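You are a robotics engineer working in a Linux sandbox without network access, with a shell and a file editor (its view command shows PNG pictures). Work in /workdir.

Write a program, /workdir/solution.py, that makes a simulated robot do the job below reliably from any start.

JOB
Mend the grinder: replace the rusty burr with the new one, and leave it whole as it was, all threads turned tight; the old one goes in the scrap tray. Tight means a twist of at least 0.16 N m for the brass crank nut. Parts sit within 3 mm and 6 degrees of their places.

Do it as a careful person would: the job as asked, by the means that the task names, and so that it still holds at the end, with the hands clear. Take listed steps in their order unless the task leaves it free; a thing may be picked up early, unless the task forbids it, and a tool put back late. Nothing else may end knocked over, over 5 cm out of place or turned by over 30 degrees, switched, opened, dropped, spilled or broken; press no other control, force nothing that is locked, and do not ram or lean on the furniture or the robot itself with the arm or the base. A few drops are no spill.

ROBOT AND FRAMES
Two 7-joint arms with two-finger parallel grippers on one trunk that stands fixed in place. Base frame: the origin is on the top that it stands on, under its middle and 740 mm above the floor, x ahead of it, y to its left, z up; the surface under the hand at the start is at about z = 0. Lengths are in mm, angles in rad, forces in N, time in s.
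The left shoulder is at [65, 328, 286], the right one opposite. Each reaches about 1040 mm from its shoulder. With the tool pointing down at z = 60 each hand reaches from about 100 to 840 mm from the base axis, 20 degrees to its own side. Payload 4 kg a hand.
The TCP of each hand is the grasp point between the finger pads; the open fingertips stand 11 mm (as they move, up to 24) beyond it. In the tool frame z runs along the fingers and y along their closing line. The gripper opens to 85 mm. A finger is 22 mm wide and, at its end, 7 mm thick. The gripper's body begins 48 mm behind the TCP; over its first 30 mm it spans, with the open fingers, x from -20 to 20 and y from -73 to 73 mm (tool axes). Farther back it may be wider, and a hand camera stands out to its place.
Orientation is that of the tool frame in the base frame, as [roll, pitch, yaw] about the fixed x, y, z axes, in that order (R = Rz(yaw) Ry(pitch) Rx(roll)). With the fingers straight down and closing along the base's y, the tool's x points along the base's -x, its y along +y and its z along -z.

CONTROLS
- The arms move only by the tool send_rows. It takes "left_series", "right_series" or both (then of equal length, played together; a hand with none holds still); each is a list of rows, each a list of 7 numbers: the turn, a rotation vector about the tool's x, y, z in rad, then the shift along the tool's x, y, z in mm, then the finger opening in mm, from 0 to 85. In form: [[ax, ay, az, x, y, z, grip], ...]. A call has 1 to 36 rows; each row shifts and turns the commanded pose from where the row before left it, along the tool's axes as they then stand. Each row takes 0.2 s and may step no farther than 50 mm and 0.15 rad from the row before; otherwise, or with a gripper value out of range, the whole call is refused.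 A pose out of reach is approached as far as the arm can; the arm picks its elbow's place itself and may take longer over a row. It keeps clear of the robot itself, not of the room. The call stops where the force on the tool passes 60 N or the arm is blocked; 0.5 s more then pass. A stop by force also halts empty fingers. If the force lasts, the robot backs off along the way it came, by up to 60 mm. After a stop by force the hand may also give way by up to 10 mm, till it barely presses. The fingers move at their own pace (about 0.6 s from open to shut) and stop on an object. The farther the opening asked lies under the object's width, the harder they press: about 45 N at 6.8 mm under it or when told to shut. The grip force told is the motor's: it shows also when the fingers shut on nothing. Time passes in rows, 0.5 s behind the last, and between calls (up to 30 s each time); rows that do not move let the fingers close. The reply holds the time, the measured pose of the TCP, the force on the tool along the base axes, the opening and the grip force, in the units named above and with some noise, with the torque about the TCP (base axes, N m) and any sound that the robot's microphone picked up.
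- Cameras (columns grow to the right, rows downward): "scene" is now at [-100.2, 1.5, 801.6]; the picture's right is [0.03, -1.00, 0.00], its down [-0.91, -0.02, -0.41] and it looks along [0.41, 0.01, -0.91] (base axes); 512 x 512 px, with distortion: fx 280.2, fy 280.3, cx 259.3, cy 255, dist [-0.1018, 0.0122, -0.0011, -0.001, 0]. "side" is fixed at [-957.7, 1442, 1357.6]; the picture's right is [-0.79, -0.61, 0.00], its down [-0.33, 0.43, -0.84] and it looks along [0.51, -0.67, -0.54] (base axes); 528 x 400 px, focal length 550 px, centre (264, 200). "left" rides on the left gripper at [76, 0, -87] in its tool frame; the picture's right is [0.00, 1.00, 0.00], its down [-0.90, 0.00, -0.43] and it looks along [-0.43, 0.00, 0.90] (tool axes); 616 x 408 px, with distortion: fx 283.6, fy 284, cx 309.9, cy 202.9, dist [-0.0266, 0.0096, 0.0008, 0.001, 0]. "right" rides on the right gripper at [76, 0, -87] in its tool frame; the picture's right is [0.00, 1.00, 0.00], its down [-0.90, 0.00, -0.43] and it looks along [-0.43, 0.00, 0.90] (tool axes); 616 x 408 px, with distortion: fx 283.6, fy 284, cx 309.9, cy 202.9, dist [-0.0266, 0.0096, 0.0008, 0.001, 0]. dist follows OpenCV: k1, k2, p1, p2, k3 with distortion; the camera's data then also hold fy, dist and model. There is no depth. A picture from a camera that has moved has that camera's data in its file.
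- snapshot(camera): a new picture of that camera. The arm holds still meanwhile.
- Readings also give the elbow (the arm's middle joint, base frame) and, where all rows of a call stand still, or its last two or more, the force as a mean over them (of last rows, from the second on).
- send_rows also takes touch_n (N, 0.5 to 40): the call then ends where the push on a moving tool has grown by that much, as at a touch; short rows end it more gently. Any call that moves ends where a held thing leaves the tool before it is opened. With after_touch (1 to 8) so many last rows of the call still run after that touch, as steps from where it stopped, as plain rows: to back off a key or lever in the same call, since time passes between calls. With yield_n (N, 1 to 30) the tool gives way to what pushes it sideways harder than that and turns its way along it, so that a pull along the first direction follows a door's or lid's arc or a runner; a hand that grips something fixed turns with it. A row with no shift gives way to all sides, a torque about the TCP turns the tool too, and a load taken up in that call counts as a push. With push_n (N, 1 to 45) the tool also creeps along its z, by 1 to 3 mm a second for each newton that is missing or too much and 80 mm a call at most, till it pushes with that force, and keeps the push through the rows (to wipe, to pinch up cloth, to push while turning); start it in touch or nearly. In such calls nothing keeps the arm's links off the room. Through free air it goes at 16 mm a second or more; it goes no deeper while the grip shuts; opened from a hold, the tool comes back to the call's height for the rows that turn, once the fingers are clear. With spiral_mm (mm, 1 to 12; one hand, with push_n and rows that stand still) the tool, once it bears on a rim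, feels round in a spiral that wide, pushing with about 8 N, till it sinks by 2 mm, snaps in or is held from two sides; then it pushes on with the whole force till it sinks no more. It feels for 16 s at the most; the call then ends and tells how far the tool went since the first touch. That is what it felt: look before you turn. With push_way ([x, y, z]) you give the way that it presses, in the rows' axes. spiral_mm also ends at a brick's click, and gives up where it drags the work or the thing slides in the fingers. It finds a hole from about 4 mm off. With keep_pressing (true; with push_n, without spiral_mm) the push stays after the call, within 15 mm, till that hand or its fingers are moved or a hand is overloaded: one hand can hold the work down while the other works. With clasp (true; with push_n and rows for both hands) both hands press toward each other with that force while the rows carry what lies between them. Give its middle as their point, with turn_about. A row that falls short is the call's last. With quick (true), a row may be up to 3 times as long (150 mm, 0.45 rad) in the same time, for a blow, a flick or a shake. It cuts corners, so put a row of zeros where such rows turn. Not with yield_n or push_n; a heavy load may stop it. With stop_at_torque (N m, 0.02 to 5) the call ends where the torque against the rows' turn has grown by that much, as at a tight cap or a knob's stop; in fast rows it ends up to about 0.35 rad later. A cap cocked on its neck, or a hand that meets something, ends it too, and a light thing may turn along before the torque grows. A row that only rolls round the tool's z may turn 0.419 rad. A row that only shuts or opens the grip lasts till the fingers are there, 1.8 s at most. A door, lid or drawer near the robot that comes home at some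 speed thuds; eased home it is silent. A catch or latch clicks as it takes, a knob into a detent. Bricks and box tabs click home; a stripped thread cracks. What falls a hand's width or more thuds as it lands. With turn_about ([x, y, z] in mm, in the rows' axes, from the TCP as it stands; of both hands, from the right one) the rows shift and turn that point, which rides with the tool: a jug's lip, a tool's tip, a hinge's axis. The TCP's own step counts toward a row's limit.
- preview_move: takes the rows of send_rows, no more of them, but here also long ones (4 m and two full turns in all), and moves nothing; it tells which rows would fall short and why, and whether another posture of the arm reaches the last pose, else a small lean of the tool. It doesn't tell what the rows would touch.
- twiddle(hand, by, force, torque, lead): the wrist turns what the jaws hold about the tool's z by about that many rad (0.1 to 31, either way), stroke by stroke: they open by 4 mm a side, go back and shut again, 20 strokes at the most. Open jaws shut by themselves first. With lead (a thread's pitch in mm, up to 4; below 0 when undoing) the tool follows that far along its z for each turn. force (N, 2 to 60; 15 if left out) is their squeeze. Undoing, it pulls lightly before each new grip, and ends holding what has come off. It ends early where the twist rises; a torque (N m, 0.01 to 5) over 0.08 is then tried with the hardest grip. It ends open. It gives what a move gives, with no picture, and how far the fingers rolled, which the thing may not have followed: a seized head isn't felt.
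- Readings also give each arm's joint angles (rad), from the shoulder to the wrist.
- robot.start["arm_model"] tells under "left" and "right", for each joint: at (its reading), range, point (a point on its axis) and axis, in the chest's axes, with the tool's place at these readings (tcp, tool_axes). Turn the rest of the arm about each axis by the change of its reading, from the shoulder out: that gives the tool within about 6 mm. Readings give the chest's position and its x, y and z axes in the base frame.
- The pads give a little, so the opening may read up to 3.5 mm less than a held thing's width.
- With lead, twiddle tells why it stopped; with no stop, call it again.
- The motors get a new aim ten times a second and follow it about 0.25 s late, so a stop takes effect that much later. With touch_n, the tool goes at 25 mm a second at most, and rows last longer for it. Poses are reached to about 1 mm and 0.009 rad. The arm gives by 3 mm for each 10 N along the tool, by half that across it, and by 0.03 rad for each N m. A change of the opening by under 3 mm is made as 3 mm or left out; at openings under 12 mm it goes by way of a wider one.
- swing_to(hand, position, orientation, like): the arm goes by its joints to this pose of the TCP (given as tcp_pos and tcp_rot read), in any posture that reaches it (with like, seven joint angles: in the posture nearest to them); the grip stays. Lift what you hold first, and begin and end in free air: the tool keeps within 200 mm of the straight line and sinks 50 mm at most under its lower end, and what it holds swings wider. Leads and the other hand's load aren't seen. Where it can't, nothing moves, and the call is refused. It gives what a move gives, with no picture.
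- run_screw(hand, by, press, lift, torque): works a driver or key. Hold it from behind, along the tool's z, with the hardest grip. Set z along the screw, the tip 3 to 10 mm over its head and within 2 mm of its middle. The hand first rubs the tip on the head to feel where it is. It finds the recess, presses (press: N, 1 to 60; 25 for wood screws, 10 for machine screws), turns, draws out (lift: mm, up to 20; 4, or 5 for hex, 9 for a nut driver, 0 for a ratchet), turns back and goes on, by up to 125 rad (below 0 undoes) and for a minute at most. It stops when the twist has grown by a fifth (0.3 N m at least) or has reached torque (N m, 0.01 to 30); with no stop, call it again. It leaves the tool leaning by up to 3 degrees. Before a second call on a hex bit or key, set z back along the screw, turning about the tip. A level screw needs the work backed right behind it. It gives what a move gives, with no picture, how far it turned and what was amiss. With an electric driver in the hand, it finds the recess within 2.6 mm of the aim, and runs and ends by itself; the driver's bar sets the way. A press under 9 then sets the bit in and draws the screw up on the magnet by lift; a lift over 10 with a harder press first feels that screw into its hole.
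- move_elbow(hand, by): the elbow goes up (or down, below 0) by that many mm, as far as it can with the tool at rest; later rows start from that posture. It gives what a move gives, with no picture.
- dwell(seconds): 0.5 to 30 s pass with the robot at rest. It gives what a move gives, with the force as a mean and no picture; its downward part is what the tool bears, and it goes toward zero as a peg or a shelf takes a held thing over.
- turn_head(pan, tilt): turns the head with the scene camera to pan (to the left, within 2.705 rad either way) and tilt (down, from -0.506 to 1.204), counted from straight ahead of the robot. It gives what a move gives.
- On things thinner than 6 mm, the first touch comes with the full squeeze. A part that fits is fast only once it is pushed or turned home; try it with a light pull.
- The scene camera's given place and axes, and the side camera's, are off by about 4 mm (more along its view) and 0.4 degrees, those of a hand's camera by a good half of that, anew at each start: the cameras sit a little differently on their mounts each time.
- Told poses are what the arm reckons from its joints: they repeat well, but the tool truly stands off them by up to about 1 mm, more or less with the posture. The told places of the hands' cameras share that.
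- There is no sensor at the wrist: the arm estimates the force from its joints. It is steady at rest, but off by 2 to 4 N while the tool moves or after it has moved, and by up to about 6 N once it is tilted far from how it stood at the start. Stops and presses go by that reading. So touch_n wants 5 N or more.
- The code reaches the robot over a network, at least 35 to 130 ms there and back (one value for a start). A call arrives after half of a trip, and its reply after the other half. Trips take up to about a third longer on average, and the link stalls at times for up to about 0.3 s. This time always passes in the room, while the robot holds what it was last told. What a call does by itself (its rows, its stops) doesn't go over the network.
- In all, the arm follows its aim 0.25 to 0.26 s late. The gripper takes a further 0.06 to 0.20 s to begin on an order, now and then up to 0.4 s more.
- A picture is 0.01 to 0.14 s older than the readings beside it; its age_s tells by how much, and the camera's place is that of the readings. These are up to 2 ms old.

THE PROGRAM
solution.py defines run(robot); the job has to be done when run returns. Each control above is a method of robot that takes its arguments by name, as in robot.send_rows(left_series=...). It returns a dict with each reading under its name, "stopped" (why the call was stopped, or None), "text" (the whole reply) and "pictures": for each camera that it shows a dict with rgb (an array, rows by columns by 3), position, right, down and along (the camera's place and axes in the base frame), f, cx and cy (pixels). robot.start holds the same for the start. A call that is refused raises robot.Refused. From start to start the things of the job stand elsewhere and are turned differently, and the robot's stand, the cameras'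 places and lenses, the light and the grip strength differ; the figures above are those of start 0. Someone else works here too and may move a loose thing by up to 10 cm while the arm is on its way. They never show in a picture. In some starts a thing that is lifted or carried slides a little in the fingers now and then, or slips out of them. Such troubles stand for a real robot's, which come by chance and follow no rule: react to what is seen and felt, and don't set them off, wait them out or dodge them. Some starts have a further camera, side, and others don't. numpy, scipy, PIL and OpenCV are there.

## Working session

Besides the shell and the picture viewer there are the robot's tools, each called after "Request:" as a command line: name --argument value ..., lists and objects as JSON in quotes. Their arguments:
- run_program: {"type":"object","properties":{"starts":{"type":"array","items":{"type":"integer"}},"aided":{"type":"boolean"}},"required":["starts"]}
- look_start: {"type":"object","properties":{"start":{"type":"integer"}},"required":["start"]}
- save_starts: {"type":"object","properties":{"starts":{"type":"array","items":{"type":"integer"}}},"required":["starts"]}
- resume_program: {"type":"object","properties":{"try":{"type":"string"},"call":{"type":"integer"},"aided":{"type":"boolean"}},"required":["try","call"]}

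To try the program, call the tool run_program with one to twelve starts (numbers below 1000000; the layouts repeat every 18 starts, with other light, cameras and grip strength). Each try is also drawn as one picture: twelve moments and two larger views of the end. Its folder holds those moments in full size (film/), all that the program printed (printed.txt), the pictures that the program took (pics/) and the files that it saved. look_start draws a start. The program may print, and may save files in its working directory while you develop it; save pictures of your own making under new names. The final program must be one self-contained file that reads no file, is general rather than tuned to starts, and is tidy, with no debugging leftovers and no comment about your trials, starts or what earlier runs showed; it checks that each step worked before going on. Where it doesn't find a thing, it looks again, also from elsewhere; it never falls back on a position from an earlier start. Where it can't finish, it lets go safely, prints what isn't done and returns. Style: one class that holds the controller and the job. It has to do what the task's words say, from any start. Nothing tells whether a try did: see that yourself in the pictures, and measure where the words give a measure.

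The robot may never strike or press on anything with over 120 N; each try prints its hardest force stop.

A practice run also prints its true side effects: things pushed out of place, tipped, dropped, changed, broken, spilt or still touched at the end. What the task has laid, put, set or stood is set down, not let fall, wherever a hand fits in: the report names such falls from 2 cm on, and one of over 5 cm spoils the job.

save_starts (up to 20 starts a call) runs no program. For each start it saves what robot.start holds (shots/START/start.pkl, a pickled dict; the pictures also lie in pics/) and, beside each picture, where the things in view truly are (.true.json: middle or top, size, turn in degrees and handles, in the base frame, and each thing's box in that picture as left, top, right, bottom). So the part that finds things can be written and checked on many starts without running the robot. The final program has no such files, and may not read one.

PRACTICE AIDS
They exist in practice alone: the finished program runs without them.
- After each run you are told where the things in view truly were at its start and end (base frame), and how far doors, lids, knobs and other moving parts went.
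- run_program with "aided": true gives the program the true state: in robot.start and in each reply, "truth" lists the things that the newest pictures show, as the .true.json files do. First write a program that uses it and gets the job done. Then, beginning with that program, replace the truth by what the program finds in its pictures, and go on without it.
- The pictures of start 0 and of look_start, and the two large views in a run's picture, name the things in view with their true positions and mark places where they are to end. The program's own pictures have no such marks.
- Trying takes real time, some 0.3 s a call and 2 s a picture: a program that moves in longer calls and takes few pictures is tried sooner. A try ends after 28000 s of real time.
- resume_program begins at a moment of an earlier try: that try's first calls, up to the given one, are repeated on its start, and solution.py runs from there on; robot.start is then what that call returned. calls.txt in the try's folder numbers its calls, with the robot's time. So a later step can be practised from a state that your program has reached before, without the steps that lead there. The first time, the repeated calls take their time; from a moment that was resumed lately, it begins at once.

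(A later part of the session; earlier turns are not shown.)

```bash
                raise self.Setback('the arm fell short of its aim')
        return False

    def move(self, path, step=30.0, **options):
        if self.follow(path, step, **options):
            raise self.Setback('the hand met something on its way')

    def raised(self, pose, by):
        return self.pose(by * UP) @ pose

    def jaws(self, opening):
        self.opening = float(opening)
        self.call('send_rows', **{self.hand + '_series': [[0.0] * 6 + [self.opening]]})

    def check_width(self):
        if self.held and self.reading('gripper_width') < self.GRIPS[self.held].width - 4.5:
            name, self.held = self.held, None
            self.at[name] = self.pose((self.tool() @ self.hold)[:3, 3] * [1, 1, 0])
            raise self.Setback(f'the {name} is not in the fingers')
        if self.held:
            self.at[self.held] = self.tool() @ self.hold

    def centre(self, goal, point):
        """Go to a tool pose until this point of the tool, by the readings, is over its aim."""
        for _ in range(5):
            self.move([goal], 6.0)
            if norm((self.apply(self.tool(), point) - self.apply(goal, point))[:2]) < 0.35:
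                break

    # ------------------------------------------------------------------ planning

    def posture(self, tools):
        """For tool poses taken with the elbow up: their strain, the wrist's roll, the elbows and wrists."""
        wrists = tools[:, :3, 3] - self.HAND * tools[:, :3, 2]
        span = norm(wrists - self.shoulder, axis=1, keepdims=True)
        line = (wrists - self.shoulder) / span
        above = UP - line * line[:, 2:]
        above /= norm(above, axis=1, keepdims=True)
        along = np.clip((self.UPPER_ARM ** 2 - self.FOREARM ** 2 + span ** 2) / (2 * span), 0, self.UPPER_ARM)
        elbows = self.shoulder + along * line + np.sqrt(self.UPPER_ARM ** 2 - along ** 2) * above
        forearm = (wrists - elbows) / norm(wrists - elbows, axis=1, keepdims=True)
        local = np.einsum('nij,ni->nj', tools[:, :3, :3], forearm)
        bend = np.arccos(np.clip(local[:, 2], -1, 1))
        under = (np.cross(np.cross(above, line), forearm) * tools[:, :3, 2]).sum(1)
        excess = [(span[:, 0] - 690) / 15, (320 - span[:, 0]) / 25, (0.65 - bend) / 0.12, (bend - 1.8) / 0.08, (0.15 - under) / 0.12]
        return (np.maximum(excess, 0) ** 2).sum(0), np.arctan2(local[:, 1], local[:, 0]), elbows, wrists

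    def distance(self, points, skip=()):
        """About how far the points are from the nearest known thing."""
        nearest = np.full(points.shape[:-1], 1000.0)
        for name, pose in self.at.items():
            if name not in skip and name != self.held:
                local = self.apply(inv(pose), points)
                for faces in self.shapes[name].faces:
                    nearest = np.minimum(nearest, (local @ faces[:, :3].T + faces[:, 3]).max(-1))
        return nearest

    def crowding(self, tools, skip=(), load=True):
        """A cost for each tool pose that grows as the hand, the forearm or the load come near a thing."""
        balls = self.HAND_BALLS
        if self.held and load:
            corners = self.apply(self.hold, np.vstack([solid[::6] for solid in self.shapes[self.held].bulk]))
            balls = np.vstack([balls, np.column_stack([corners, np.full(len(corners), 3.0)])])
        _, _, elbows, wrists = self.posture(tools)
        points = np.einsum('nij,bj->nbi', tools[:, :3, :3], balls[:, :3]) + tools[:, None, :3, 3]
        forearm = wrists[:, None] + (elbows - wrists)[:, None] * np.array([[0.3], [0.6], [1.0]])
        gap = (self.distance(np.concatenate([points, forearm], 1), skip) - np.r_[balls[:, 3], 55, 55, 60]).min(1)
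        return (np.maximum(35 - gap, 0) / 10) ** 2

    def unease(self, tools, skip=()):
        """How poorly each tool pose suits for work: strain, roll, crowding, and a wrist beyond the table."""
        strain, roll, _, wrists = self.posture(tools)
        beyond = [max(0, 60 - cv2.pointPolygonTest(self.table, (x, y), True)) / 60 for x, y, _ in wrists]
        return strain + 0.25 * roll ** 2 + self.crowding(tools, skip, load=False) + np.square(beyond)

    def best_yaw(self, place, hold, rise, skip=(), extra=None):
        """The upright pose at a place whose tool pose, hold in its frame, suits best there and rise above."""
        yaws = np.arange(36) * np.pi / 18
        poses = np.array([self.pose(place, yaw * UP) for yaw in yaws])
        cost = self.unease(poses @ hold, skip) + self.unease(self.raised(poses @ hold, rise), skip)
        if extra:
            cost += extra(yaws)
        return poses[cost.argmin()]

    def split(self, tool):
        """A tool's attitude as a yaw about the vertical, followed by a lean about a level axis."""
        axis = np.cross(-UP, tool[:3, 2])
        lean = axis / max(norm(axis), 1e-9) * np.arctan2(norm(axis), -tool[2, 2])
        return self.yaw_of(self.pose(turn=-lean) @ tool @ DOWN), lean

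    def travel(self, goal):
        """Go up, across and down to a tool pose, as high and as much way round as suits best."""
        start = self.aim
        (yaw, lean), (end_yaw, end_lean) = self.split(start), self.split(goal)
        lowest = max(start[2, 3], goal[2, 3])
        rolled = self.reading('joint angles')[6]
        routes = []
        for sweep in self.wrap(end_yaw - yaw) + 2 * np.pi * np.arange(-1, 2):
            shares = np.linspace(0, 1, 2 + int(max(norm(goal[:2, 3] - start[:2, 3]) / 30, abs(sweep) / 0.14,
                                                   norm(end_lean - lean) / 0.1)))
            level = np.array([self.pose((start[:3, 3] + share * (goal[:3, 3] - start[:3, 3])) * [1, 1, 0],
                                        lean + share * (end_lean - lean))
                              @ self.pose(turn=(yaw + share * sweep) * UP) @ DOWN for share in shares])
            for height in [lowest] + [z for z in (140, 190, 240, 270, 300, 350, 400) if z > lowest]:
                across = self.raised(level, height)
                strain, roll, _, _ = self.posture(across)
                roll = np.unwrap(roll)
                roll += 2 * np.pi * np.round((rolled - roll[0]) / (2 * np.pi))
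                outward = 0.12 * np.sign(self.shoulder[1])
                wound = max(np.abs(roll[1:] + outward).max() - max(np.pi, abs(roll[0] + outward)), 0)
                cost = strain.max() + 2 * self.crowding(across).max() + 300 * wound + height / 200 + abs(sweep) / 10
                routes.append((cost, across))
        across = min(routes, key=lambda route: route[0])[1]
        path = [self.raised(pose, goal[2, 3] - pose[2, 3] + rise) for pose, rise in ((goal, 0),)]
        self.move(list(across), 32.0)
        self.mind_elbow()
        if across[-1][2, 3] > goal[2, 3] + 1:
            self.move(path, 10.0, touch_n=12)

    def mind_elbow(self):
        _, roll, elbows, _ = self.posture(self.tool()[None])
        sunk = elbows[0, 2] - self.reading('elbow')[2]
        if sunk > 60 and abs(roll[0]) < 2.4:
            self.call('move_elbow', hand=self.hand, by=float(sunk))
            self.aim = self.tool()
            self.check_width()

EOF
python3 - <<'EOF'
s=open('/workdir/src/motion.py').read()
s=s.replace("        path = [self.raised(pose, goal[2, 3] - pose[2, 3] + rise) for pose, rise in ((goal, 0),)]\n","").replace("self.move(path, 10.0, touch_n=12)","self.move([goal], 10.0, touch_n=12)")
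open('/workdir/src/motion.py','w').write(s)
EOF
cat > src/find.py <<'EOF'
    # ------------------------------------------------------------------ finding things

    def look(self):
        picture = self.call('snapshot', camera=self.hand)['pictures'][self.hand]
        return self.develop(picture, self.tool(), self.reading('gripper_width'))

    def places(self, step):
        """Places all over the table."""
        low, high = self.table.min((0, 1)), self.table.max((0, 1))
        places = self.grid(np.arange(low[0], high[0], step), np.arange(low[1], high[1], step), [0])
        return places[self.pick(self.inland, self.cell(places)) > 10]

    @staticmethod
    def cell(places):
        """The column and row of places in the maps of the table."""
        return (places[..., 1::-1] + [900, 0]) / 10

    def map_table(self, view):
        """The table's outline, and maps of the distance from it and from anything that isn't bare wood."""
        cells = self.grid(np.arange(0, 1400, 10), np.arange(-900, 900, 10), [0])
        wood = (self.pick(view.maps['wood'], self.project(view, cells)) > 0.5).reshape(140, 180).astype(np.uint8)
        wood = cv2.morphologyEx(cv2.medianBlur(wood, 3), cv2.MORPH_OPEN, np.ones((5, 5)))
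        count, labels, stats, _ = cv2.connectedComponentsWithStats(wood)
        if count < 2:
            raise self.Failed('no table is in sight')
        wood = labels == 1 + stats[1:, cv2.CC_STAT_AREA].argmax()
        self.table = cv2.convexHull(cells[wood.ravel(), :2].astype(np.float32))
        inside = cv2.fillConvexPoly(np.zeros(wood.shape, np.uint8), np.rint(self.cell(self.table[:, 0])).astype(np.int32), 1)
        self.bare, self.inland = (10 * cv2.distanceTransform(np.pad(image.astype(np.uint8), 1), cv2.DIST_L2, 5)[1:-1, 1:-1]
                                  for image in (wood, inside))

    def survey(self, names, pan=0.0, tilt=1.0):
        """Look for these things with the head's camera. Returns those that it found."""
        self.call('turn_head', pan=pan, tilt=tilt)
        view = self.develop(self.call('snapshot', camera='scene')['pictures']['scene'])
        if self.table is None:
            self.map_table(view)
        found = []
        for name in names:
            step, least = {'leaflet': (20, 0.3), 'body': (10, 0.25), 'tray': (14, 0.35)}.get(name, (6, 0.4))
            clear = self.mask(view, [other for other in ('leaflet', 'body') if other in self.at and other != name != 'leaflet'])
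            pose, score = self.spot(view, name, self.places(step), step, clear)
            if score > least:
                if name == 'leaflet':
                    poses = [pose @ self.pose((x, 0, 0), yaw * UP) for x in (-50, 0, 50) for yaw in (-0.04, 0, 0.04)]
                    pose = self.shift_onto_edges(view, name, poses, 30, clear)
                self.record(name, pose)
                found.append(name)
        return found

    def seat(self, name):
        """A part's pose on the grinder."""
        return self.at['body'] @ self.pose(self.SEAT[name] * UP, (self.crank_yaw or 0.0) * (name == 'crank') * UP)

    def record(self, name, pose):
        """Note where a thing is; what sits on the grinder goes with it."""
        if name == 'body' and name in self.at:
            quarters = np.round(self.wrap(self.yaw_of(self.at[name]) - self.yaw_of(pose)) / (np.pi / 2))
            pose = pose @ self.pose(turn=quarters * np.pi / 2 * UP)
        self.at[name] = pose
        if name == 'body':
            self.at.update({part: self.seat(part) for part in self.fitted})

    def hiders(self, name):
        """The things that may stand in front of this one."""
        held = [self.held] if self.held else []
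        if name == 'body':
            return held
        if name in self.fitted:
            return held + self.fitted[self.fitted.index(name) + 1:]
        return [other for other in self.at if other not in (name, 'tray', 'idle hand') and (other, name) != ('old burr', 'tray')]

    def lock(self, view, name, poses, reach, clear, height=0.5):
        """Fit a standing thing's outline, starting near these poses."""
        if name == 'body':
            for rough in (True, False):
                pose = self.shift_onto_edges(view, name, poses, reach, clear) if rough else pose
                pose, share = self.refine(view, name, pose, [3, 3, height, 1e-4, 1e-4, 0.04], clear)
                clear = clear * self.mask(view, self.fitted, pose @ inv(self.at['body']))
            return pose, share
        pose = self.shift_onto_edges(view, name, poses, reach, clear)
        return self.refine(view, name, pose, [3, 3, height, 1e-4, 1e-4, 0.05 if len(self.shapes[name].yaws) > 1 else 1e-4], clear)

    def locate(self, view, name, reach=140.0):
        """Find the grinder, or a thing on the table, within reach of where it was. Returns whether it was seen."""
        clear = self.mask(view, self.hiders(name))
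        height = 0.6 if self.crank_yaw is not None else 3.0
        step = 7 if name in ('body', 'tray', 'hopper') else 4
        places = self.places(step)
        if name in self.at:
            pose, share = self.lock(view, name, [self.at[name]], 4, clear, height)
            if share > 0.6 and self.likeness(view, name, pose[None, :3, 3], self.yaw_of(pose), clear)[0] > 0.15:
                self.record(name, pose)
                return True
            places = places[norm(places[:, :2] - self.at[name][:2, 3], axis=1) < reach]
        pose, score = self.spot(view, name, places, step, clear)
        if score < 0.15:
            return False
        turns = {'body': self.shapes['body'].yaws, 'tray': np.arange(-4, 5) * 0.05, 'crank': np.arange(-3, 4) * 0.04}.get(name, [0])
        pose, share = self.lock(view, name, [pose @ self.pose(turn=turn * UP) for turn in turns], 12 if step > 4 else 7, clear, height)
        if share > 0.5:
            self.record(name, pose)
        return share > 0.5

    def overlook(self, place, height=270.0):
        """Look down on a place from this height, the hand leaning where it has to."""
        holds = [self.pose(height * UP, (0, lean, 0)) @ DOWN for lean in (0.0, 0.35, 0.675)]
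        tools = np.array([self.best_yaw(place * [1, 1, 0], hold, 0) @ hold for hold in holds])
        self.travel(tools[(self.unease(tools) + [0, 0.5, 1]).argmin()])
        return self.look()

    def search(self, name):
        """Look for a thing from above its last place, then from the head, then all over the table."""
        if name in self.at and self.locate(self.overlook(self.at[name][:3, 3]), name, np.inf):
            return
        if not self.held:
            self.travel(self.chain(self.hand, self.REST)[1])
            if self.survey([name]) and self.locate(self.overlook(self.at[name][:3, 3]), name, np.inf):
                return
        places = self.places(170)
        places = places[(np.abs(norm(places[:, :2] - self.shoulder[:2], axis=1) - 510) < 300)
                        & (self.distance(places + 300 * UP) > 90) & (self.pick(self.inland, self.cell(places)) > 60)]
        while len(places):
            nearest = norm(places[:, :2] - self.aim[:2, 3], axis=1).argmin()
            if self.locate(self.overlook(places[nearest]), name, np.inf):
                return
            places = np.delete(places, nearest, 0)
        raise self.Failed(f'the {name} is nowhere to be seen')

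    def find(self, name):
        """See a thing from where the hand is, or else search for it. Returns whether it was where expected."""
        before = self.at.get(name)
        if before is None or not self.locate(self.look(), name):
            self.search(name)
            return False
        turn, shift = self.between(before, self.at[name])
        return norm(shift) < 15 and (norm(turn) < 0.2 or len(self.shapes[name].yaws) == 1)

    def calibrate(self):
        """Find how the hand's camera sits on its mount, from views of the grinder as the hand rolls above it."""
        self.search('body')
        view = self.overlook(self.at['body'][:3, 3])
        views, seen = [], []
        yaw = self.split(self.aim)[0] - self.posture(self.aim[None])[1][0]
        for roll in (None, -1.9, 0.0, 1.9):
            if roll is not None:
                self.travel(self.pose(self.at['body'][:3, 3] + 235 * UP, (yaw + roll) * UP) @ DOWN)
                view = self.look()
            before = self.at['body']
            if not self.locate(view, 'body') or norm(self.at['body'][:2, 3] - before[:2, 3]) > 14:
                raise self.Setback('the grinder is not where it was')
            body = self.at['body']
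            sightings = [(view, 'body', self.mask(view, self.fitted)), (view, 'nut', view.clear)]
            x, _ = self.fit(sightings, [3, 3, 3, 0.006, 0.006, 0.03], lambda x: [
                body @ self.pose(x[:3], x[3:]) @ self.pose(z * UP) for z in (0, self.SEAT['nut'])])
            views.append(view)
            seen.append(inv(view.camera) @ body @ self.pose(x[:3], x[3:]))
        marks = np.vstack([self.grid([-48, 48], [-48, 48], [72]), [self.SHAFT_TOP * UP] * 3])
        spread = np.array([3, 3, 3, 0.005, 0.005, 0.005, 9, 9, 1, 0.1])
        upright = self.pose(body[:3, 3] * [1, 1, 0], self.yaw_of(body) * UP)

        def unpack(x):
            x = x * spread
            return self.pose(x[:3], x[3:6]), upright @ self.pose(x[6:9], x[9] * UP)

        def misses(x):
            mount, body = unpack(x)
            return np.ravel([self.apply(view.told @ mount @ pose, marks) - self.apply(body, marks) for view, pose in zip(views, seen)])

        x = least_squares(lambda x: np.r_[misses(x) / 0.6, x], np.zeros(10)).x
        if misses(x).std() > 0.9:
            raise self.Setback('the views of the grinder do not agree')
        self.mount, body = unpack(x)
        self.record('body', body)
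        view = views[0]
        view.camera = view.told @ self.mount
        sagging = [self.at['body'] @ self.pose(self.SEAT['crank'] * UP, yaw * UP) @ self.pose(turn=(0, self.SAG, 0))
                   for yaw in np.arange(120) * np.pi / 60]
        clear = self.mask(view, ['nut'])
        crank = self.shift_onto_edges(view, 'crank', sagging, 0.7, clear)
        crank, share = self.refine(view, 'crank', crank, [0.2, 0.2, 0.3, 0.005, 0.02, 0.05], clear)
        if share < 0.35:
            raise self.Setback('the crank is not to be seen on the grinder')
        self.crank_yaw = self.wrap(self.yaw_of(crank) - self.yaw_of(self.at['body']))
        self.record('body', self.at['body'])

    def measure_hold(self, view):
        """See how the part sits in the fingers."""
        name, expected = self.held, view.tool @ self.hold
        pose, share = self.refine(view, name, self.shift_onto_edges(view, name, [expected], 2.5, view.clear),
                                  [1.5, 1.5, 0.4, 0.002, 0.01, 0.002], view.clear)
        if share < 0.4:
            raise self.Setback(f'the {name} does not sit in the fingers as it should')
        self.hold = inv(view.tool) @ pose
        self.at[name] = pose

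EOF
cat > src/job.py <<'EOF'
    # ------------------------------------------------------------------ handling parts

    def grasp_pose(self, name):
        """The tool's pose in the frame of the part that it grasps."""
        grip = self.GRIPS[name]
        return self.pose(grip.tcp, (0, grip.lean, 0)) @ DOWN

    def clear_height(self, name):
        """How high a part's foot has to be for it and the fingers to be clear of the grinder."""
        return self.SHAFT_TOP + (26 if name in ('nut', 'crank') else 14)

    def approach(self, name):
        """Bring the open fingers round a part, on the grinder or on the table."""
        grasp, on_grinder = self.grasp_pose(name), name in self.fitted
        watched = 'body' if on_grinder else name
        skip = [name] + (['body'] + self.fitted) * on_grinder
        if name not in self.at:
            self.search(name)
        self.jaws(self.GRIPS[name].wide)
        for _ in range(4):
            pose = self.at[name]
            rise = max(225 - pose[2, 3] - grasp[2, 3], 40) if on_grinder else 70
            if name != 'crank':
                pose = self.best_yaw(pose[:3, 3], grasp, rise, skip)
            self.travel(self.raised(pose @ grasp, rise))
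            if self.find(watched):
                break
        else:
            raise self.Setback(f'the {name} does not stay in its place')
        pose = self.pose(self.at[name][:3, 3], self.yaw_of(self.at[name] if name == 'crank' else pose) * UP)
        if name == 'crank' and on_grinder:
            pose, grasp = pose @ self.pose(turn=(0, self.SAG, 0)), self.raised(grasp, -1.5)
        goal = pose @ grasp
        self.move([self.raised(goal, rise)])
        self.move([self.raised(goal, 20)], 10.0, touch_n=8)
        self.centre(self.raised(goal, 18), np.zeros(3))
        if self.follow([goal], 3.0, touch_n=7) and self.tool()[2, 3] > goal[2, 3] + 2:
            raise self.Setback(f'the fingers met something above the {name}')
        self.at[name] = pose

    def close_on(self, name):
        grip = self.GRIPS[name]
        self.jaws(grip.shut)
        if abs(self.reading('gripper_width') - grip.width) > 2.5:
            self.jaws(grip.wide)
            raise self.Setback(f'the fingers did not close on the {name}')
        self.held, self.hold = name, inv(self.tool()) @ self.at[name]
        self.hold[1, 3] = 0.0

    def upright(self, place=None):
        """The tool pose that holds the part upright, with its foot at this place or where it is."""
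        pose = self.aim @ self.hold
        return self.pose(pose[:3, 3] if place is None else place, self.yaw_of(pose) * UP) @ inv(self.hold)

    def draw_off(self):
        """Lift the held part straight up the shaft."""
        name, axis = self.held, (self.aim @ self.hold)[:3, 3] * [1, 1, 0]
        if name in self.fitted:
            self.fitted.remove(name)
        self.move([self.upright((self.aim @ self.hold)[:3, 3] + 0.5 * UP)], 3.0)
        for _ in range(4):
            if not self.follow([self.upright(axis + self.clear_height(name) * UP)], 5.0, touch_n=12):
                return
            self.follow([self.upright(axis + (self.at[name][2, 3] - 1) * UP)], 2.0, touch_n=8)
        raise self.Setback(f'the {name} sticks on the shaft')

    def take(self, name):
        """Pick a part up, from the grinder or from the table."""
        self.approach(name)
        if name == 'nut' and name in self.fitted:
            self.unscrew()
        else:
            self.close_on(name)
        if name in self.fitted:
            self.draw_off()
        else:
            self.move([self.raised(self.aim, 45)], 12.0)
        self.measure_hold(self.look())

    def let_go(self, opening=None):
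        """Open the fingers and draw them up."""
        name, self.held = self.held, None
        self.jaws(opening or self.GRIPS[name].wide)
        height = 225 if name in self.fitted else self.aim[2, 3] + 70
        self.move([self.raised(self.aim, max(height - self.aim[2, 3], 30))], 10.0, touch_n=10)

    def set_down(self, pose, opening=None):
        """Stand the held part at this pose, by touch."""
        name, goal = self.held, pose @ inv(self.hold)
        self.move([self.raised(goal, 14)], 10.0, touch_n=8)
        for force in (6, 9):
            touched = self.follow([self.raised(goal, -8)], 2.0, touch_n=force)
            if touched and self.at[name][2, 3] < pose[2, 3] + 5:
                self.at[name] = pose
                return self.let_go(opening)
        raise self.Setback(f'the {name} did not come to rest at the height expected')

    def free_place(self, name):
        """A bare place for a part, near the grinder but clear of everything and far from the table's edges."""
        places = self.places(15)
        cells = self.cell(places)
        size = {'crank': 55, 'hopper': 30}.get(name, 20)
        room = self.distance(places + 10 * UP) - size
        cost = (np.maximum(100 - room, 0) / 20) ** 2 + (np.maximum(size + 20 - self.pick(self.bare, cells), 0) / 8) ** 2
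        cost += (np.maximum(190 - self.pick(self.inland, cells), 0) / 45) ** 2
        cost += norm(places - self.at['body'][:3, 3], axis=1) / 150
        cost += self.posture(np.array([self.pose(place + 40 * UP) @ DOWN for place in places]))[0]
        cost += (np.maximum(230 - norm(places, axis=1), 0) / 25) ** 2
        if 'new burr' in self.at and 'new burr' not in self.fitted + [name]:
            cost += (np.maximum(190 - norm(places - self.at['new burr'][:3, 3], axis=1), 0) / 40) ** 2
        return places[cost.argmin()]

    def put_aside(self):
        """Stand the held part on a free place of the table."""
        name = self.held
        middle = self.pose((-36.0 * (name == 'crank'), 0, 0))
        pose = self.best_yaw(self.free_place(name), middle @ inv(self.hold), 60) @ middle
        self.travel(self.raised(pose @ inv(self.hold), 50))
        self.set_down(pose)
        self.find(name)

    def scrap(self):
        """Stand the held burr in the tray."""
        for _ in range(4):
            if 'tray' not in self.at:
                self.search('tray')
            tray = self.at['tray']
            pose = self.best_yaw(tray[:3, 3] + 4 * UP, inv(self.hold), 110, ['tray'],
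                                 lambda yaws: 3 * np.cos(yaws - self.yaw_of(tray)) ** 2)
            self.travel(self.raised(pose @ inv(self.hold), 110))
            if self.find('tray'):
                break
        else:
            raise self.Setback('the tray does not stay in its place')
        pose = self.pose(self.at['tray'][:3, 3] * [1, 1, 0] + 4 * UP, self.yaw_of(pose) * UP) @ self.pose((-6, 0, 0))
        self.move([self.raised(pose @ inv(self.hold), 110)])
        self.set_down(pose, 52)

    def slide_on(self):
        """Put the held part on the shaft and push it down to its seat; the nut goes as far as the thread."""
        name = self.held
        high, entry = self.clear_height(name), self.ENTRY[name]
        home = self.SEAT[name] + (10 if name == 'nut' else 1.8)
        for _ in range(4):
            pose = self.seat(name)
            if name != 'crank':
                pose = self.best_yaw(pose[:3, 3], inv(self.hold), high - pose[2, 3], ['body'] + self.fitted)
            self.travel(self.raised(pose, high - pose[2, 3]) @ inv(self.hold))
            if self.find('body'):
                break
        else:
            raise self.Setback('the grinder does not stay in its place')
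        yaw = self.yaw_of(self.seat(name) if name == 'crank' else pose)

        def tool_at(height, offset=(0, 0)):
            return self.pose(self.at['body'][:3, 3] + height * UP, yaw * UP) @ self.pose((*offset, 0)) @ inv(self.hold)

        for attempt, offset in enumerate([(0, 0), (0, 0), (0.8, 0), (-0.8, 0), (0, 0.8), (0, -0.8), (1.6, 0), (-1.6, 0)]):
            if attempt % 2 == 0:
                self.move([tool_at(entry + 8 if attempt else high)], 6.0)
                view = self.look()
                self.measure_hold(view)
                if not self.locate(view, 'body', 30):
                    raise self.Setback('the grinder is not where it was')
            self.move([tool_at(entry + 8, offset)], 8.0, touch_n=10)
            self.centre(tool_at(entry + 3, offset), self.hold[:3, 3])
            for force in (6, 10):
                self.follow([tool_at(self.SEAT[name] - 5, offset)], 3.0, touch_n=force)
                height = self.at[name][2, 3] - self.at['body'][2, 3]
                if height < home or height > entry - 3:
                    break
            if height < home:
                self.fitted.append(name)
                return
            self.follow([self.raised(self.aim, entry + 4 - height)], 4.0, touch_n=15)
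        raise self.Setback(f'the {name} does not go on')

    # ------------------------------------------------------------------ the nut

    def twiddle(self, turns, **options):
        reply = self.call('twiddle', hand=self.hand, by=turns * 2 * np.pi, lead=np.sign(turns) * self.PITCH, **options)
        self.aim = self.tool()
        self.opening = float(self.reading('gripper_width'))
        return reply['stopped'] or ''

    def square_up(self):
        """Set the open hand back on the shaft's axis, at the height that it has."""
        place = np.r_[self.at['body'][:2, 3], self.aim[2, 3]]
        self.centre(self.pose(place, self.split(self.aim)[0] * UP) @ DOWN, np.zeros(3))

    def unscrew(self):
        """Turn the nut until it has come off its thread and is held."""
        for _ in range(6):
            stop = self.twiddle(-2.5, force=40)
            if self.reading('grip_force') > 10 and self.reading('gripper_width') < 33:
                self.at['nut'] = self.aim @ inv(self.grasp_pose('nut'))
                return self.close_on('nut')
            self.square_up()
        raise self.Setback('the nut does not come off')

    def twist(self):
        """Turn the nut on with a firm grip, and return the twist that it bore.

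        The torque reading varies with the joint angles, so the same turn with open jaws is taken off.
        """
        start, means = self.aim, []
        for opening in (self.GRIPS['nut'].wide, self.GRIPS['nut'].shut):
            self.move([start])
            self.jaws(opening)
            torques = []
            for turn in np.arange(1, 11) * 0.03:
                self.follow([start @ self.pose(turn=turn * UP)])
                torques.append(self.reading('torque')[2])
            means.append(np.mean(torques[2:]))
        self.jaws(self.GRIPS['nut'].wide)
        return means[1] - means[0]

    def screw_on(self):
        """Turn the nut down until it is tight."""
        self.held = None
        for _ in range(7):
            stop = self.twiddle(2.0, force=20, torque=0.25)
            self.square_up()
            if stop and self.twist() >= self.TIGHT:
                self.move([self.raised(self.aim, 45)], 10.0, touch_n=10)
                return
        raise self.Setback('the nut does not become tight')

    # ------------------------------------------------------------------ the job

    def prepare(self):
        """Get both arms out of the way, find the things and choose the arm on the leaflet's open side."""
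        for hand in ('left', 'right'):
            self.rest(hand)
        missing = ['leaflet', 'body', 'tray', 'new burr']
        for pan, tilt in ((0.0, 1.0), (0.35, 0.9), (-0.35, 0.9)):
            if missing:
                found = self.survey(missing, pan, tilt)
                missing = [name for name in missing if name not in found]
        side = self.at['body'][1, 3] if 'body' in self.at else 0.0
        self.hand, idle = ('left', 'right') if side > (self.at['leaflet'][1, 3] if 'leaflet' in self.at else 0) else ('right', 'left')
        self.shoulder = self.chain(self.hand, self.REST)[0][1]
        self.at['idle hand'] = self.tool(idle)
        self.aim = self.tool()

    def remove(self, name):
        if not self.held:
            self.take(name)
        self.scrap() if name == 'old burr' else self.put_aside()

    def install(self, name):
        if not self.held:
            self.take(name)
        self.slide_on()
        self.screw_on() if name == 'nut' else self.let_go()
        self.record('body', self.at['body'])

    def recover(self):
        """Get the hand into free air after a setback."""
        self.aim = self.tool()
        self.follow([self.raised(self.aim, max(240 - self.aim[2, 3], 0))], 8.0, touch_n=15)

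    def persist(self, action, *arguments):
        for _ in range(3):
            try:
                return action(*arguments)
            except self.Setback as setback:
                trouble = str(setback)
                print(f'Trying again: {trouble}.')
                self.recover()
        raise self.Failed(trouble)

    def run(self):
        steps = [('finding the grinder', self.calibrate)]
        steps += [(f'taking off the {name}', self.remove, name) for name in ('nut', 'crank', 'hopper', 'old burr')]
        steps += [(f'fitting the {name}', self.install, name) for name in ('new burr', 'hopper', 'crank', 'nut')]
        try:
            self.prepare()
            while steps:
                self.persist(*steps[0][1:])
                steps.pop(0)
            print('The grinder is mended.')
        except (self.Failed, self.Setback, self.robot.Refused) as failure:
            print(f'Stopped: {failure}. Not done: {", ".join(step[0] for step in steps)}.')
EOF
cat > src/tail.py <<'EOF'


def run(robot):
    Mender(robot).run()
EOF
python3 - <<'EOF'
s=open('/workdir/src/head.py').read()
s=s.replace("SHAFT_TOP, PITCH, TIGHT = 172.0, 1.25, 0.16","SHAFT_TOP, PITCH, TIGHT = 172.0, 1.25, 0.16\n    SAG = 0.07")
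open('/workdir/src/head.py','w').write(s)
s=open('/workdir/src/vision.py').read()
s=s.replace('''    def mask(self, view, names):
        """Where the view is hidden neither by the fingers nor by these things."""''','''    def mask(self, view, names, moved=np.eye(4)):
        """Where the view is hidden neither by the fingers nor by these things."""''').replace("self.apply(self.at[name], solid), 0)","self.apply(moved @ self.at[name], solid), 0)")
s=s.replace("arrange(x) gives (camera, pose) for each of them","arrange(x) gives the pose for each of them")
s=s.replace("""self.apply(pose, points), camera) - pixels) * normals).sum(1)
                    for (view, _, _), (camera, pose), (points""","""self.apply(pose, points)) - pixels) * normals).sum(1)
                    for (view, _, _), pose, (points""")
s=s.replace("""            found = []
            for (view, name, clear), (view.camera, pose) in zip(sightings, arrange(x * spread)):
                found.append(self.edges(view, name, pose, width, clear))
""","""            found = [self.edges(view, name, pose, width, clear) for (view, name, clear), pose in zip(sightings, arrange(x * spread))]
""")
s=s.replace("lambda x: [(view.camera, pose @ self.pose(x[:3], x[3:]))]","lambda x: [pose @ self.pose(x[:3], x[3:])]")
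s=s.replace("""    def project(view, points, camera=None):
        camera = view.camera if camera is None else camera
        local = (points - camera[:3, 3]) @ camera[:3, :3]""","""    def project(view, points):
        local = (points - view.camera[:3, 3]) @ view.camera[:3, :3]""")
open('/workdir/src/vision.py','w').write(s)
EOF
cat > dev/log.py <<'EOF'


import pickle, time, traceback
NAMES = {'body': 'spice grinder body', 'tray': 'scrap tray', 'new burr': 'new burr', 'leaflet': 'spice grinder leaflet', 'nut': 'brass crank nut', 'crank': 'grinder crank', 'hopper': 'copper hopper', 'old burr': 'rusty burr'}
MID = {'body': (0, 0, 86), 'tray': (0, 0, 11), 'new burr': (0, 0, 11), 'old burr': (0, 0, 11), 'leaflet': (0, 0, 133), 'nut': (0, 0, 7.5), 'crank': (36, 0, 20), 'hopper': (0, 0, 33)}
np.set_printoptions(precision=1, suppress=True, linewidth=250)


class Dev(Mender):
    def __init__(s, robot):
        s.f = open('log.txt', 'w', buffering=1); s.n = 0; s.depth = 0; s.truth = {}; s.calls = 0
        super().__init__(robot)
    def say(s, *a): print('%6.1f' % s.readings['time_s'], ' ' * s.depth, *a, file=s.f)
    def off(s, n, pose=None):
        t = s.truth.get(NAMES.get(n)); pose = s.at.get(n) if pose is None else pose
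        if not t or pose is None: return ''
        return 'est-true %s tilt %s' % (s.apply(pose, MID[n]) - t['centre'], t['tilt'])
    def call(s, control, **kw):
        r = super().call(control, **kw); s.calls += 1
        for o in r.get('truth') or []:
            if 'centre' in o:
                old = s.truth.get(o['name'])
                if old and norm(np.subtract(old['centre'], o['centre'])) > 1.8 and NAMES.get(s.held) != o['name']: s.say('!! MOVED', o['name'], old['centre'], '->', o['centre'], o['yaw'], o['tilt'])
                s.truth[o['name']] = o
        extra = [l for l in r['text'].split('\n') if not l.startswith(('left_', 'right_', 'chest', 'head', 'time', 'taken', 'right joints', 'left joints', 'truth')) and l.strip()]
        if s.hand and control != 'snapshot':
            k = {a: (len(b) if 'series' in a else b) for a, b in kw.items() if a not in ('hand', 'position', 'orientation', 'like')}
            s.say('#%d' % s.calls, control[:7], *k.values(), s.reading('tcp_pos'), 'w', s.reading('gripper_width'), 'F', s.reading('ft_force'), 'q', s.reading('joint angles'), 'ez', int(s.reading('elbow')[2]), s.off(s.held, s.tool() @ s.hold) if s.held else '', '; '.join(extra)[:200])
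        elif control == 'snapshot':
            p = list(r['pictures'].values())[0]; s.n += 1
            state = dict(at=dict(s.at), held=s.held, hold=s.hold, fitted=list(s.fitted), mount=s.mount, wood=s.wood, crank_yaw=s.crank_yaw, hand=s.hand, truth=dict(s.truth),
                         tool=s.tool() if s.hand else None, width=s.reading('gripper_width') if s.hand else None, table=s.table, inland=s.inland, bare=s.bare, shoulder=s.shoulder)
            p = dict(p); p['rgb'] = cv2.imencode('.png', p['rgb'])[1]
            pickle.dump((p, state), open('v_%03d.pkl' % s.n, 'wb')); s.say('#%d' % s.calls, 'PIC', s.n)
        return r
    def refine(s, view, name, pose, spread, clear):
        T, sh = super().refine(view, name, pose, spread, clear); s.say('refine', name, 'share %.2f' % sh, T[:3, 3], 'tilt %.1f' % np.degrees(np.arccos(min(T[2, 2], 1))), s.off(name, T)); return T, sh
    def spot(s, view, name, *a):
        T, sc = super().spot(view, name, *a); s.say('spot', name, 'score %.2f' % sc, T[:3, 3], s.off(name, T)); return T, sc


def wrap_method(name):
    inner = getattr(Mender, name)
    def method(s, *a, **k):
        s.say('>', name, *[x for x in a if isinstance(x, (str, float, int))]); s.depth += 1
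        try:
            r = inner(s, *a, **k)
            if isinstance(r, (bool, float, np.bool_, str, list)): s.say('=', r)
            if name == 'calibrate': s.say('mount', s.mount[:3, 3], Rotation.from_matrix(s.mount[:3, :3]).as_rotvec() * 1000, 'crank', np.degrees(s.crank_yaw), s.off('body'), s.off('crank'))
            return r
        except (Mender.Setback, Mender.Failed) as e:
            if not hasattr(e, 'told'): e.told = 1; s.say('!! RAISED', type(e).__name__, e)
            raise
        finally: s.depth -= 1
    setattr(Dev, name, method)


for _n in DEV_METHODS: wrap_method(_n)


def run(robot):
    Dev(robot).run()
EOF
cat > build.sh <<'EOF'
#!/bin/bash
cd /workdir
cat src/head.py src/geom.py src/models.py src/vision.py src/motion.py src/find.py src/job.py > solution.py
if [ "$1" = dev ]; then
python3 - >> solution.py <<'PY'
import re
s=open('/workdir/src/find.py').read()+open('/workdir/src/job.py').read()
skip='look places cell map_table seat record hiders lock grasp_pose clear_height upright run persist twiddle free_place'.split()
print('\n\nDEV_METHODS =',[n for n in re.findall(r'\n    def (\w+)\(self',s) if n not in skip]+['travel'])
PY
cat dev/log.py >> solution.py; [ -n "$2" ] && cat "$2" >> solution.py
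else cat src/tail.py >> solution.py; fi
python3 -c "import solution"
EOF
chmod +x build.sh; ./build.sh dev; wc -l solution.py
```

```text
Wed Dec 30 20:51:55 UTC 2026
1116 solution.py
```

```bash
cd /workdir; ./build.sh dev && tail -5 solution.py; python3 -m pyflakes solution.py 2>&1 | head
```

```text
for _n in DEV_METHODS: wrap_method(_n)


def run(robot):
    Dev(robot).run()
python3.13: No module named pyflakes
```

Request:
run_program --starts '[0,1,10,15]' --aided true

```text
start 0: the program ran to its end; ended at 44 s after 18 calls; force stops 0; side effects: none; picture: runs/019_start0/film.png
truly, at the start (base frame, mm): spice grinder body middle [184.0, 84.0, 86.0], turned -66.0 degrees; new burr middle [249.0, 229.0, 11.0], turned -115.0 degrees; copper hopper middle [184.0, 84.0, 105.0], turned -66.0 degrees; grinder crank middle [199.0, 49.0, 162.0], turned -66.0 degrees; brass crank nut middle [184.0, 84.0, 166.0], turned -66.0 degrees; rusty burr middle [184.0, 84.0, 86.0], turned -66.0 degrees; scrap tray top [251.0, -134.0, 4.0], turned -89.0 degrees; spice grinder leaflet middle [588.0, -113.0, 133.0], turned -78.0 degrees; scrap tray middle [251.0, -134.0, 11.0], turned -89.0 degrees
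truly, at the end (base frame, mm): spice grinder body middle [184.0, 84.0, 86.0], turned -66.0 degrees; new burr middle [249.0, 229.0, 11.0], turned -115.0 degrees; copper hopper middle [184.0, 84.0, 105.0], turned -66.0 degrees; grinder crank middle [199.0, 49.0, 162.0], turned -66.0 degrees; brass crank nut middle [184.0, 84.0, 166.0], turned -66.0 degrees; rusty burr middle [184.0, 84.0, 86.0], turned -66.0 degrees; scrap tray top [251.0, -134.0, 4.0], turned -89.0 degrees; scrap tray middle [251.0, -134.0, 11.0], turned -89.0 degrees
Trying again: the arm fell short of its aim.
Trying again: the arm fell short of its aim.
Trying again: the arm fell short of its aim.
Stopped: the arm fell short of its aim. Not done: finding the grinder, taking off the nut, taking off the crank, taking off the hopper, taking off the old burr, fitting the new burr, fitting the hopper, fitting the crank, fitting the nut.

start 1: the program ran to its end; ended at 17 s after 10 calls; force stops 0; side effects: none; picture: runs/019_start1/film.png
truly, at the start (base frame, mm): spice grinder body middle [476.0, -102.0, 86.0], turned 13.0 degrees; new burr middle [267.0, 9.0, 11.0], turned -152.0 degrees; copper hopper middle [476.0, -102.0, 105.0], turned 13.0 degrees; grinder crank middle [513.0, -94.0, 162.0], turned 13.0 degrees; brass crank nut middle [476.0, -102.0, 166.0], turned 13.0 degrees; rusty burr middle [476.0, -102.0, 86.0], turned 13.0 degrees; scrap tray top [734.0, -197.0, 4.0], turned -17.0 degrees
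truly, at the end (base frame, mm): spice grinder body middle [476.0, -102.0, 86.0], turned 13.0 degrees; new burr middle [267.0, 9.0, 11.0], turned -152.0 degrees; copper hopper middle [476.0, -102.0, 105.0], turned 13.0 degrees; grinder crank middle [513.0, -94.0, 162.0], turned 13.0 degrees; brass crank nut middle [476.0, -102.0, 166.0], turned 13.0 degrees; rusty burr middle [476.0, -102.0, 86.0], turned 13.0 degrees; scrap tray top [734.0, -197.0, 4.0], turned -17.0 degrees
Trying again: the arm fell short of its aim.
Trying again: the arm fell short of its aim.
Trying again: the arm fell short of its aim.
Stopped: the arm fell short of its aim. Not done: finding the grinder, taking off the nut, taking off the crank, taking off the hopper, taking off the old burr, fitting the new burr, fitting the hopper, fitting the crank, fitting the nut.

start 10: the program ran to its end; ended at 17 s after 10 calls; force stops 0; side effects: none; picture: runs/019_start10/film.png
truly, at the start (base frame, mm): spice grinder body middle [694.0, -185.0, 86.0], turned -12.0 degrees; new burr middle [532.0, -42.0, 11.0], turned -3.0 degrees; copper hopper middle [694.0, -185.0, 105.0], turned -12.0 degrees; grinder crank middle [731.0, -193.0, 162.0], turned -12.0 degrees; brass crank nut middle [694.0, -185.0, 166.0], turned -12.0 degrees; scrap tray top [915.0, -80.0, 4.0], turned -22.0 degrees
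truly, at the end (base frame, mm): spice grinder body middle [694.0, -185.0, 86.0], turned -12.0 degrees; new burr middle [532.0, -42.0, 11.0], turned -3.0 degrees; copper hopper middle [694.0, -185.0, 105.0], turned -12.0 degrees; grinder crank middle [731.0, -193.0, 162.0], turned -12.0 degrees; brass crank nut middle [694.0, -185.0, 166.0], turned -12.0 degrees; scrap tray top [915.0, -80.0, 4.0], turned -22.0 degrees
Trying again: the arm fell short of its aim.
Trying again: the arm fell short of its aim.
Trying again: the arm fell short of its aim.
Stopped: the arm fell short of its aim. Not done: finding the grinder, taking off the nut, taking off the crank, taking off the hopper, taking off the old burr, fitting the new burr, fitting the hopper, fitting the crank, fitting the nut.

start 15: the program ran to its end; ended at 17 s after 10 calls; force stops 0; side effects: none; picture: runs/019_start15/film.png
truly, at the start (base frame, mm): spice grinder body middle [617.0, 143.0, 86.0], turned 172.0 degrees; new burr middle [730.0, -99.0, 11.0], turned -74.0 degrees; copper hopper middle [617.0, 143.0, 105.0], turned 172.0 degrees; grinder crank middle [579.0, 148.0, 162.0], turned 172.0 degrees; brass crank nut middle [617.0, 143.0, 166.0], turned 172.0 degrees; rusty burr middle [617.0, 143.0, 86.0], turned 172.0 degrees; scrap tray top [433.0, 102.0, 4.0], turned 145.0 degrees; spice grinder leaflet middle [428.0, -198.0, 133.0], turned -163.0 degrees; scrap tray middle [433.0, 102.0, 11.0], turned 145.0 degrees
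truly, at the end (base frame, mm): spice grinder body middle [617.0, 143.0, 86.0], turned 172.0 degrees; new burr middle [730.0, -99.0, 11.0], turned -74.0 degrees; copper hopper middle [617.0, 143.0, 105.0], turned 172.0 degrees; grinder crank middle [579.0, 148.0, 162.0], turned 172.0 degrees; brass crank nut middle [617.0, 143.0, 166.0], turned 172.0 degrees; rusty burr middle [617.0, 143.0, 86.0], turned 172.0 degrees; scrap tray top [433.0, 102.0, 4.0], turned 145.0 degrees; spice grinder leaflet middle [428.0, -198.0, 133.0], turned -163.0 degrees
Trying again: the arm fell short of its aim.
Trying again: the arm fell short of its aim.
Trying again: the arm fell short of its aim.
Stopped: the arm fell short of its aim. Not done: finding the grinder, taking off the nut, taking off the crank, taking off the hopper, taking off the old burr, fitting the new burr, fitting the hopper, fitting the crank, fitting the nut.
```

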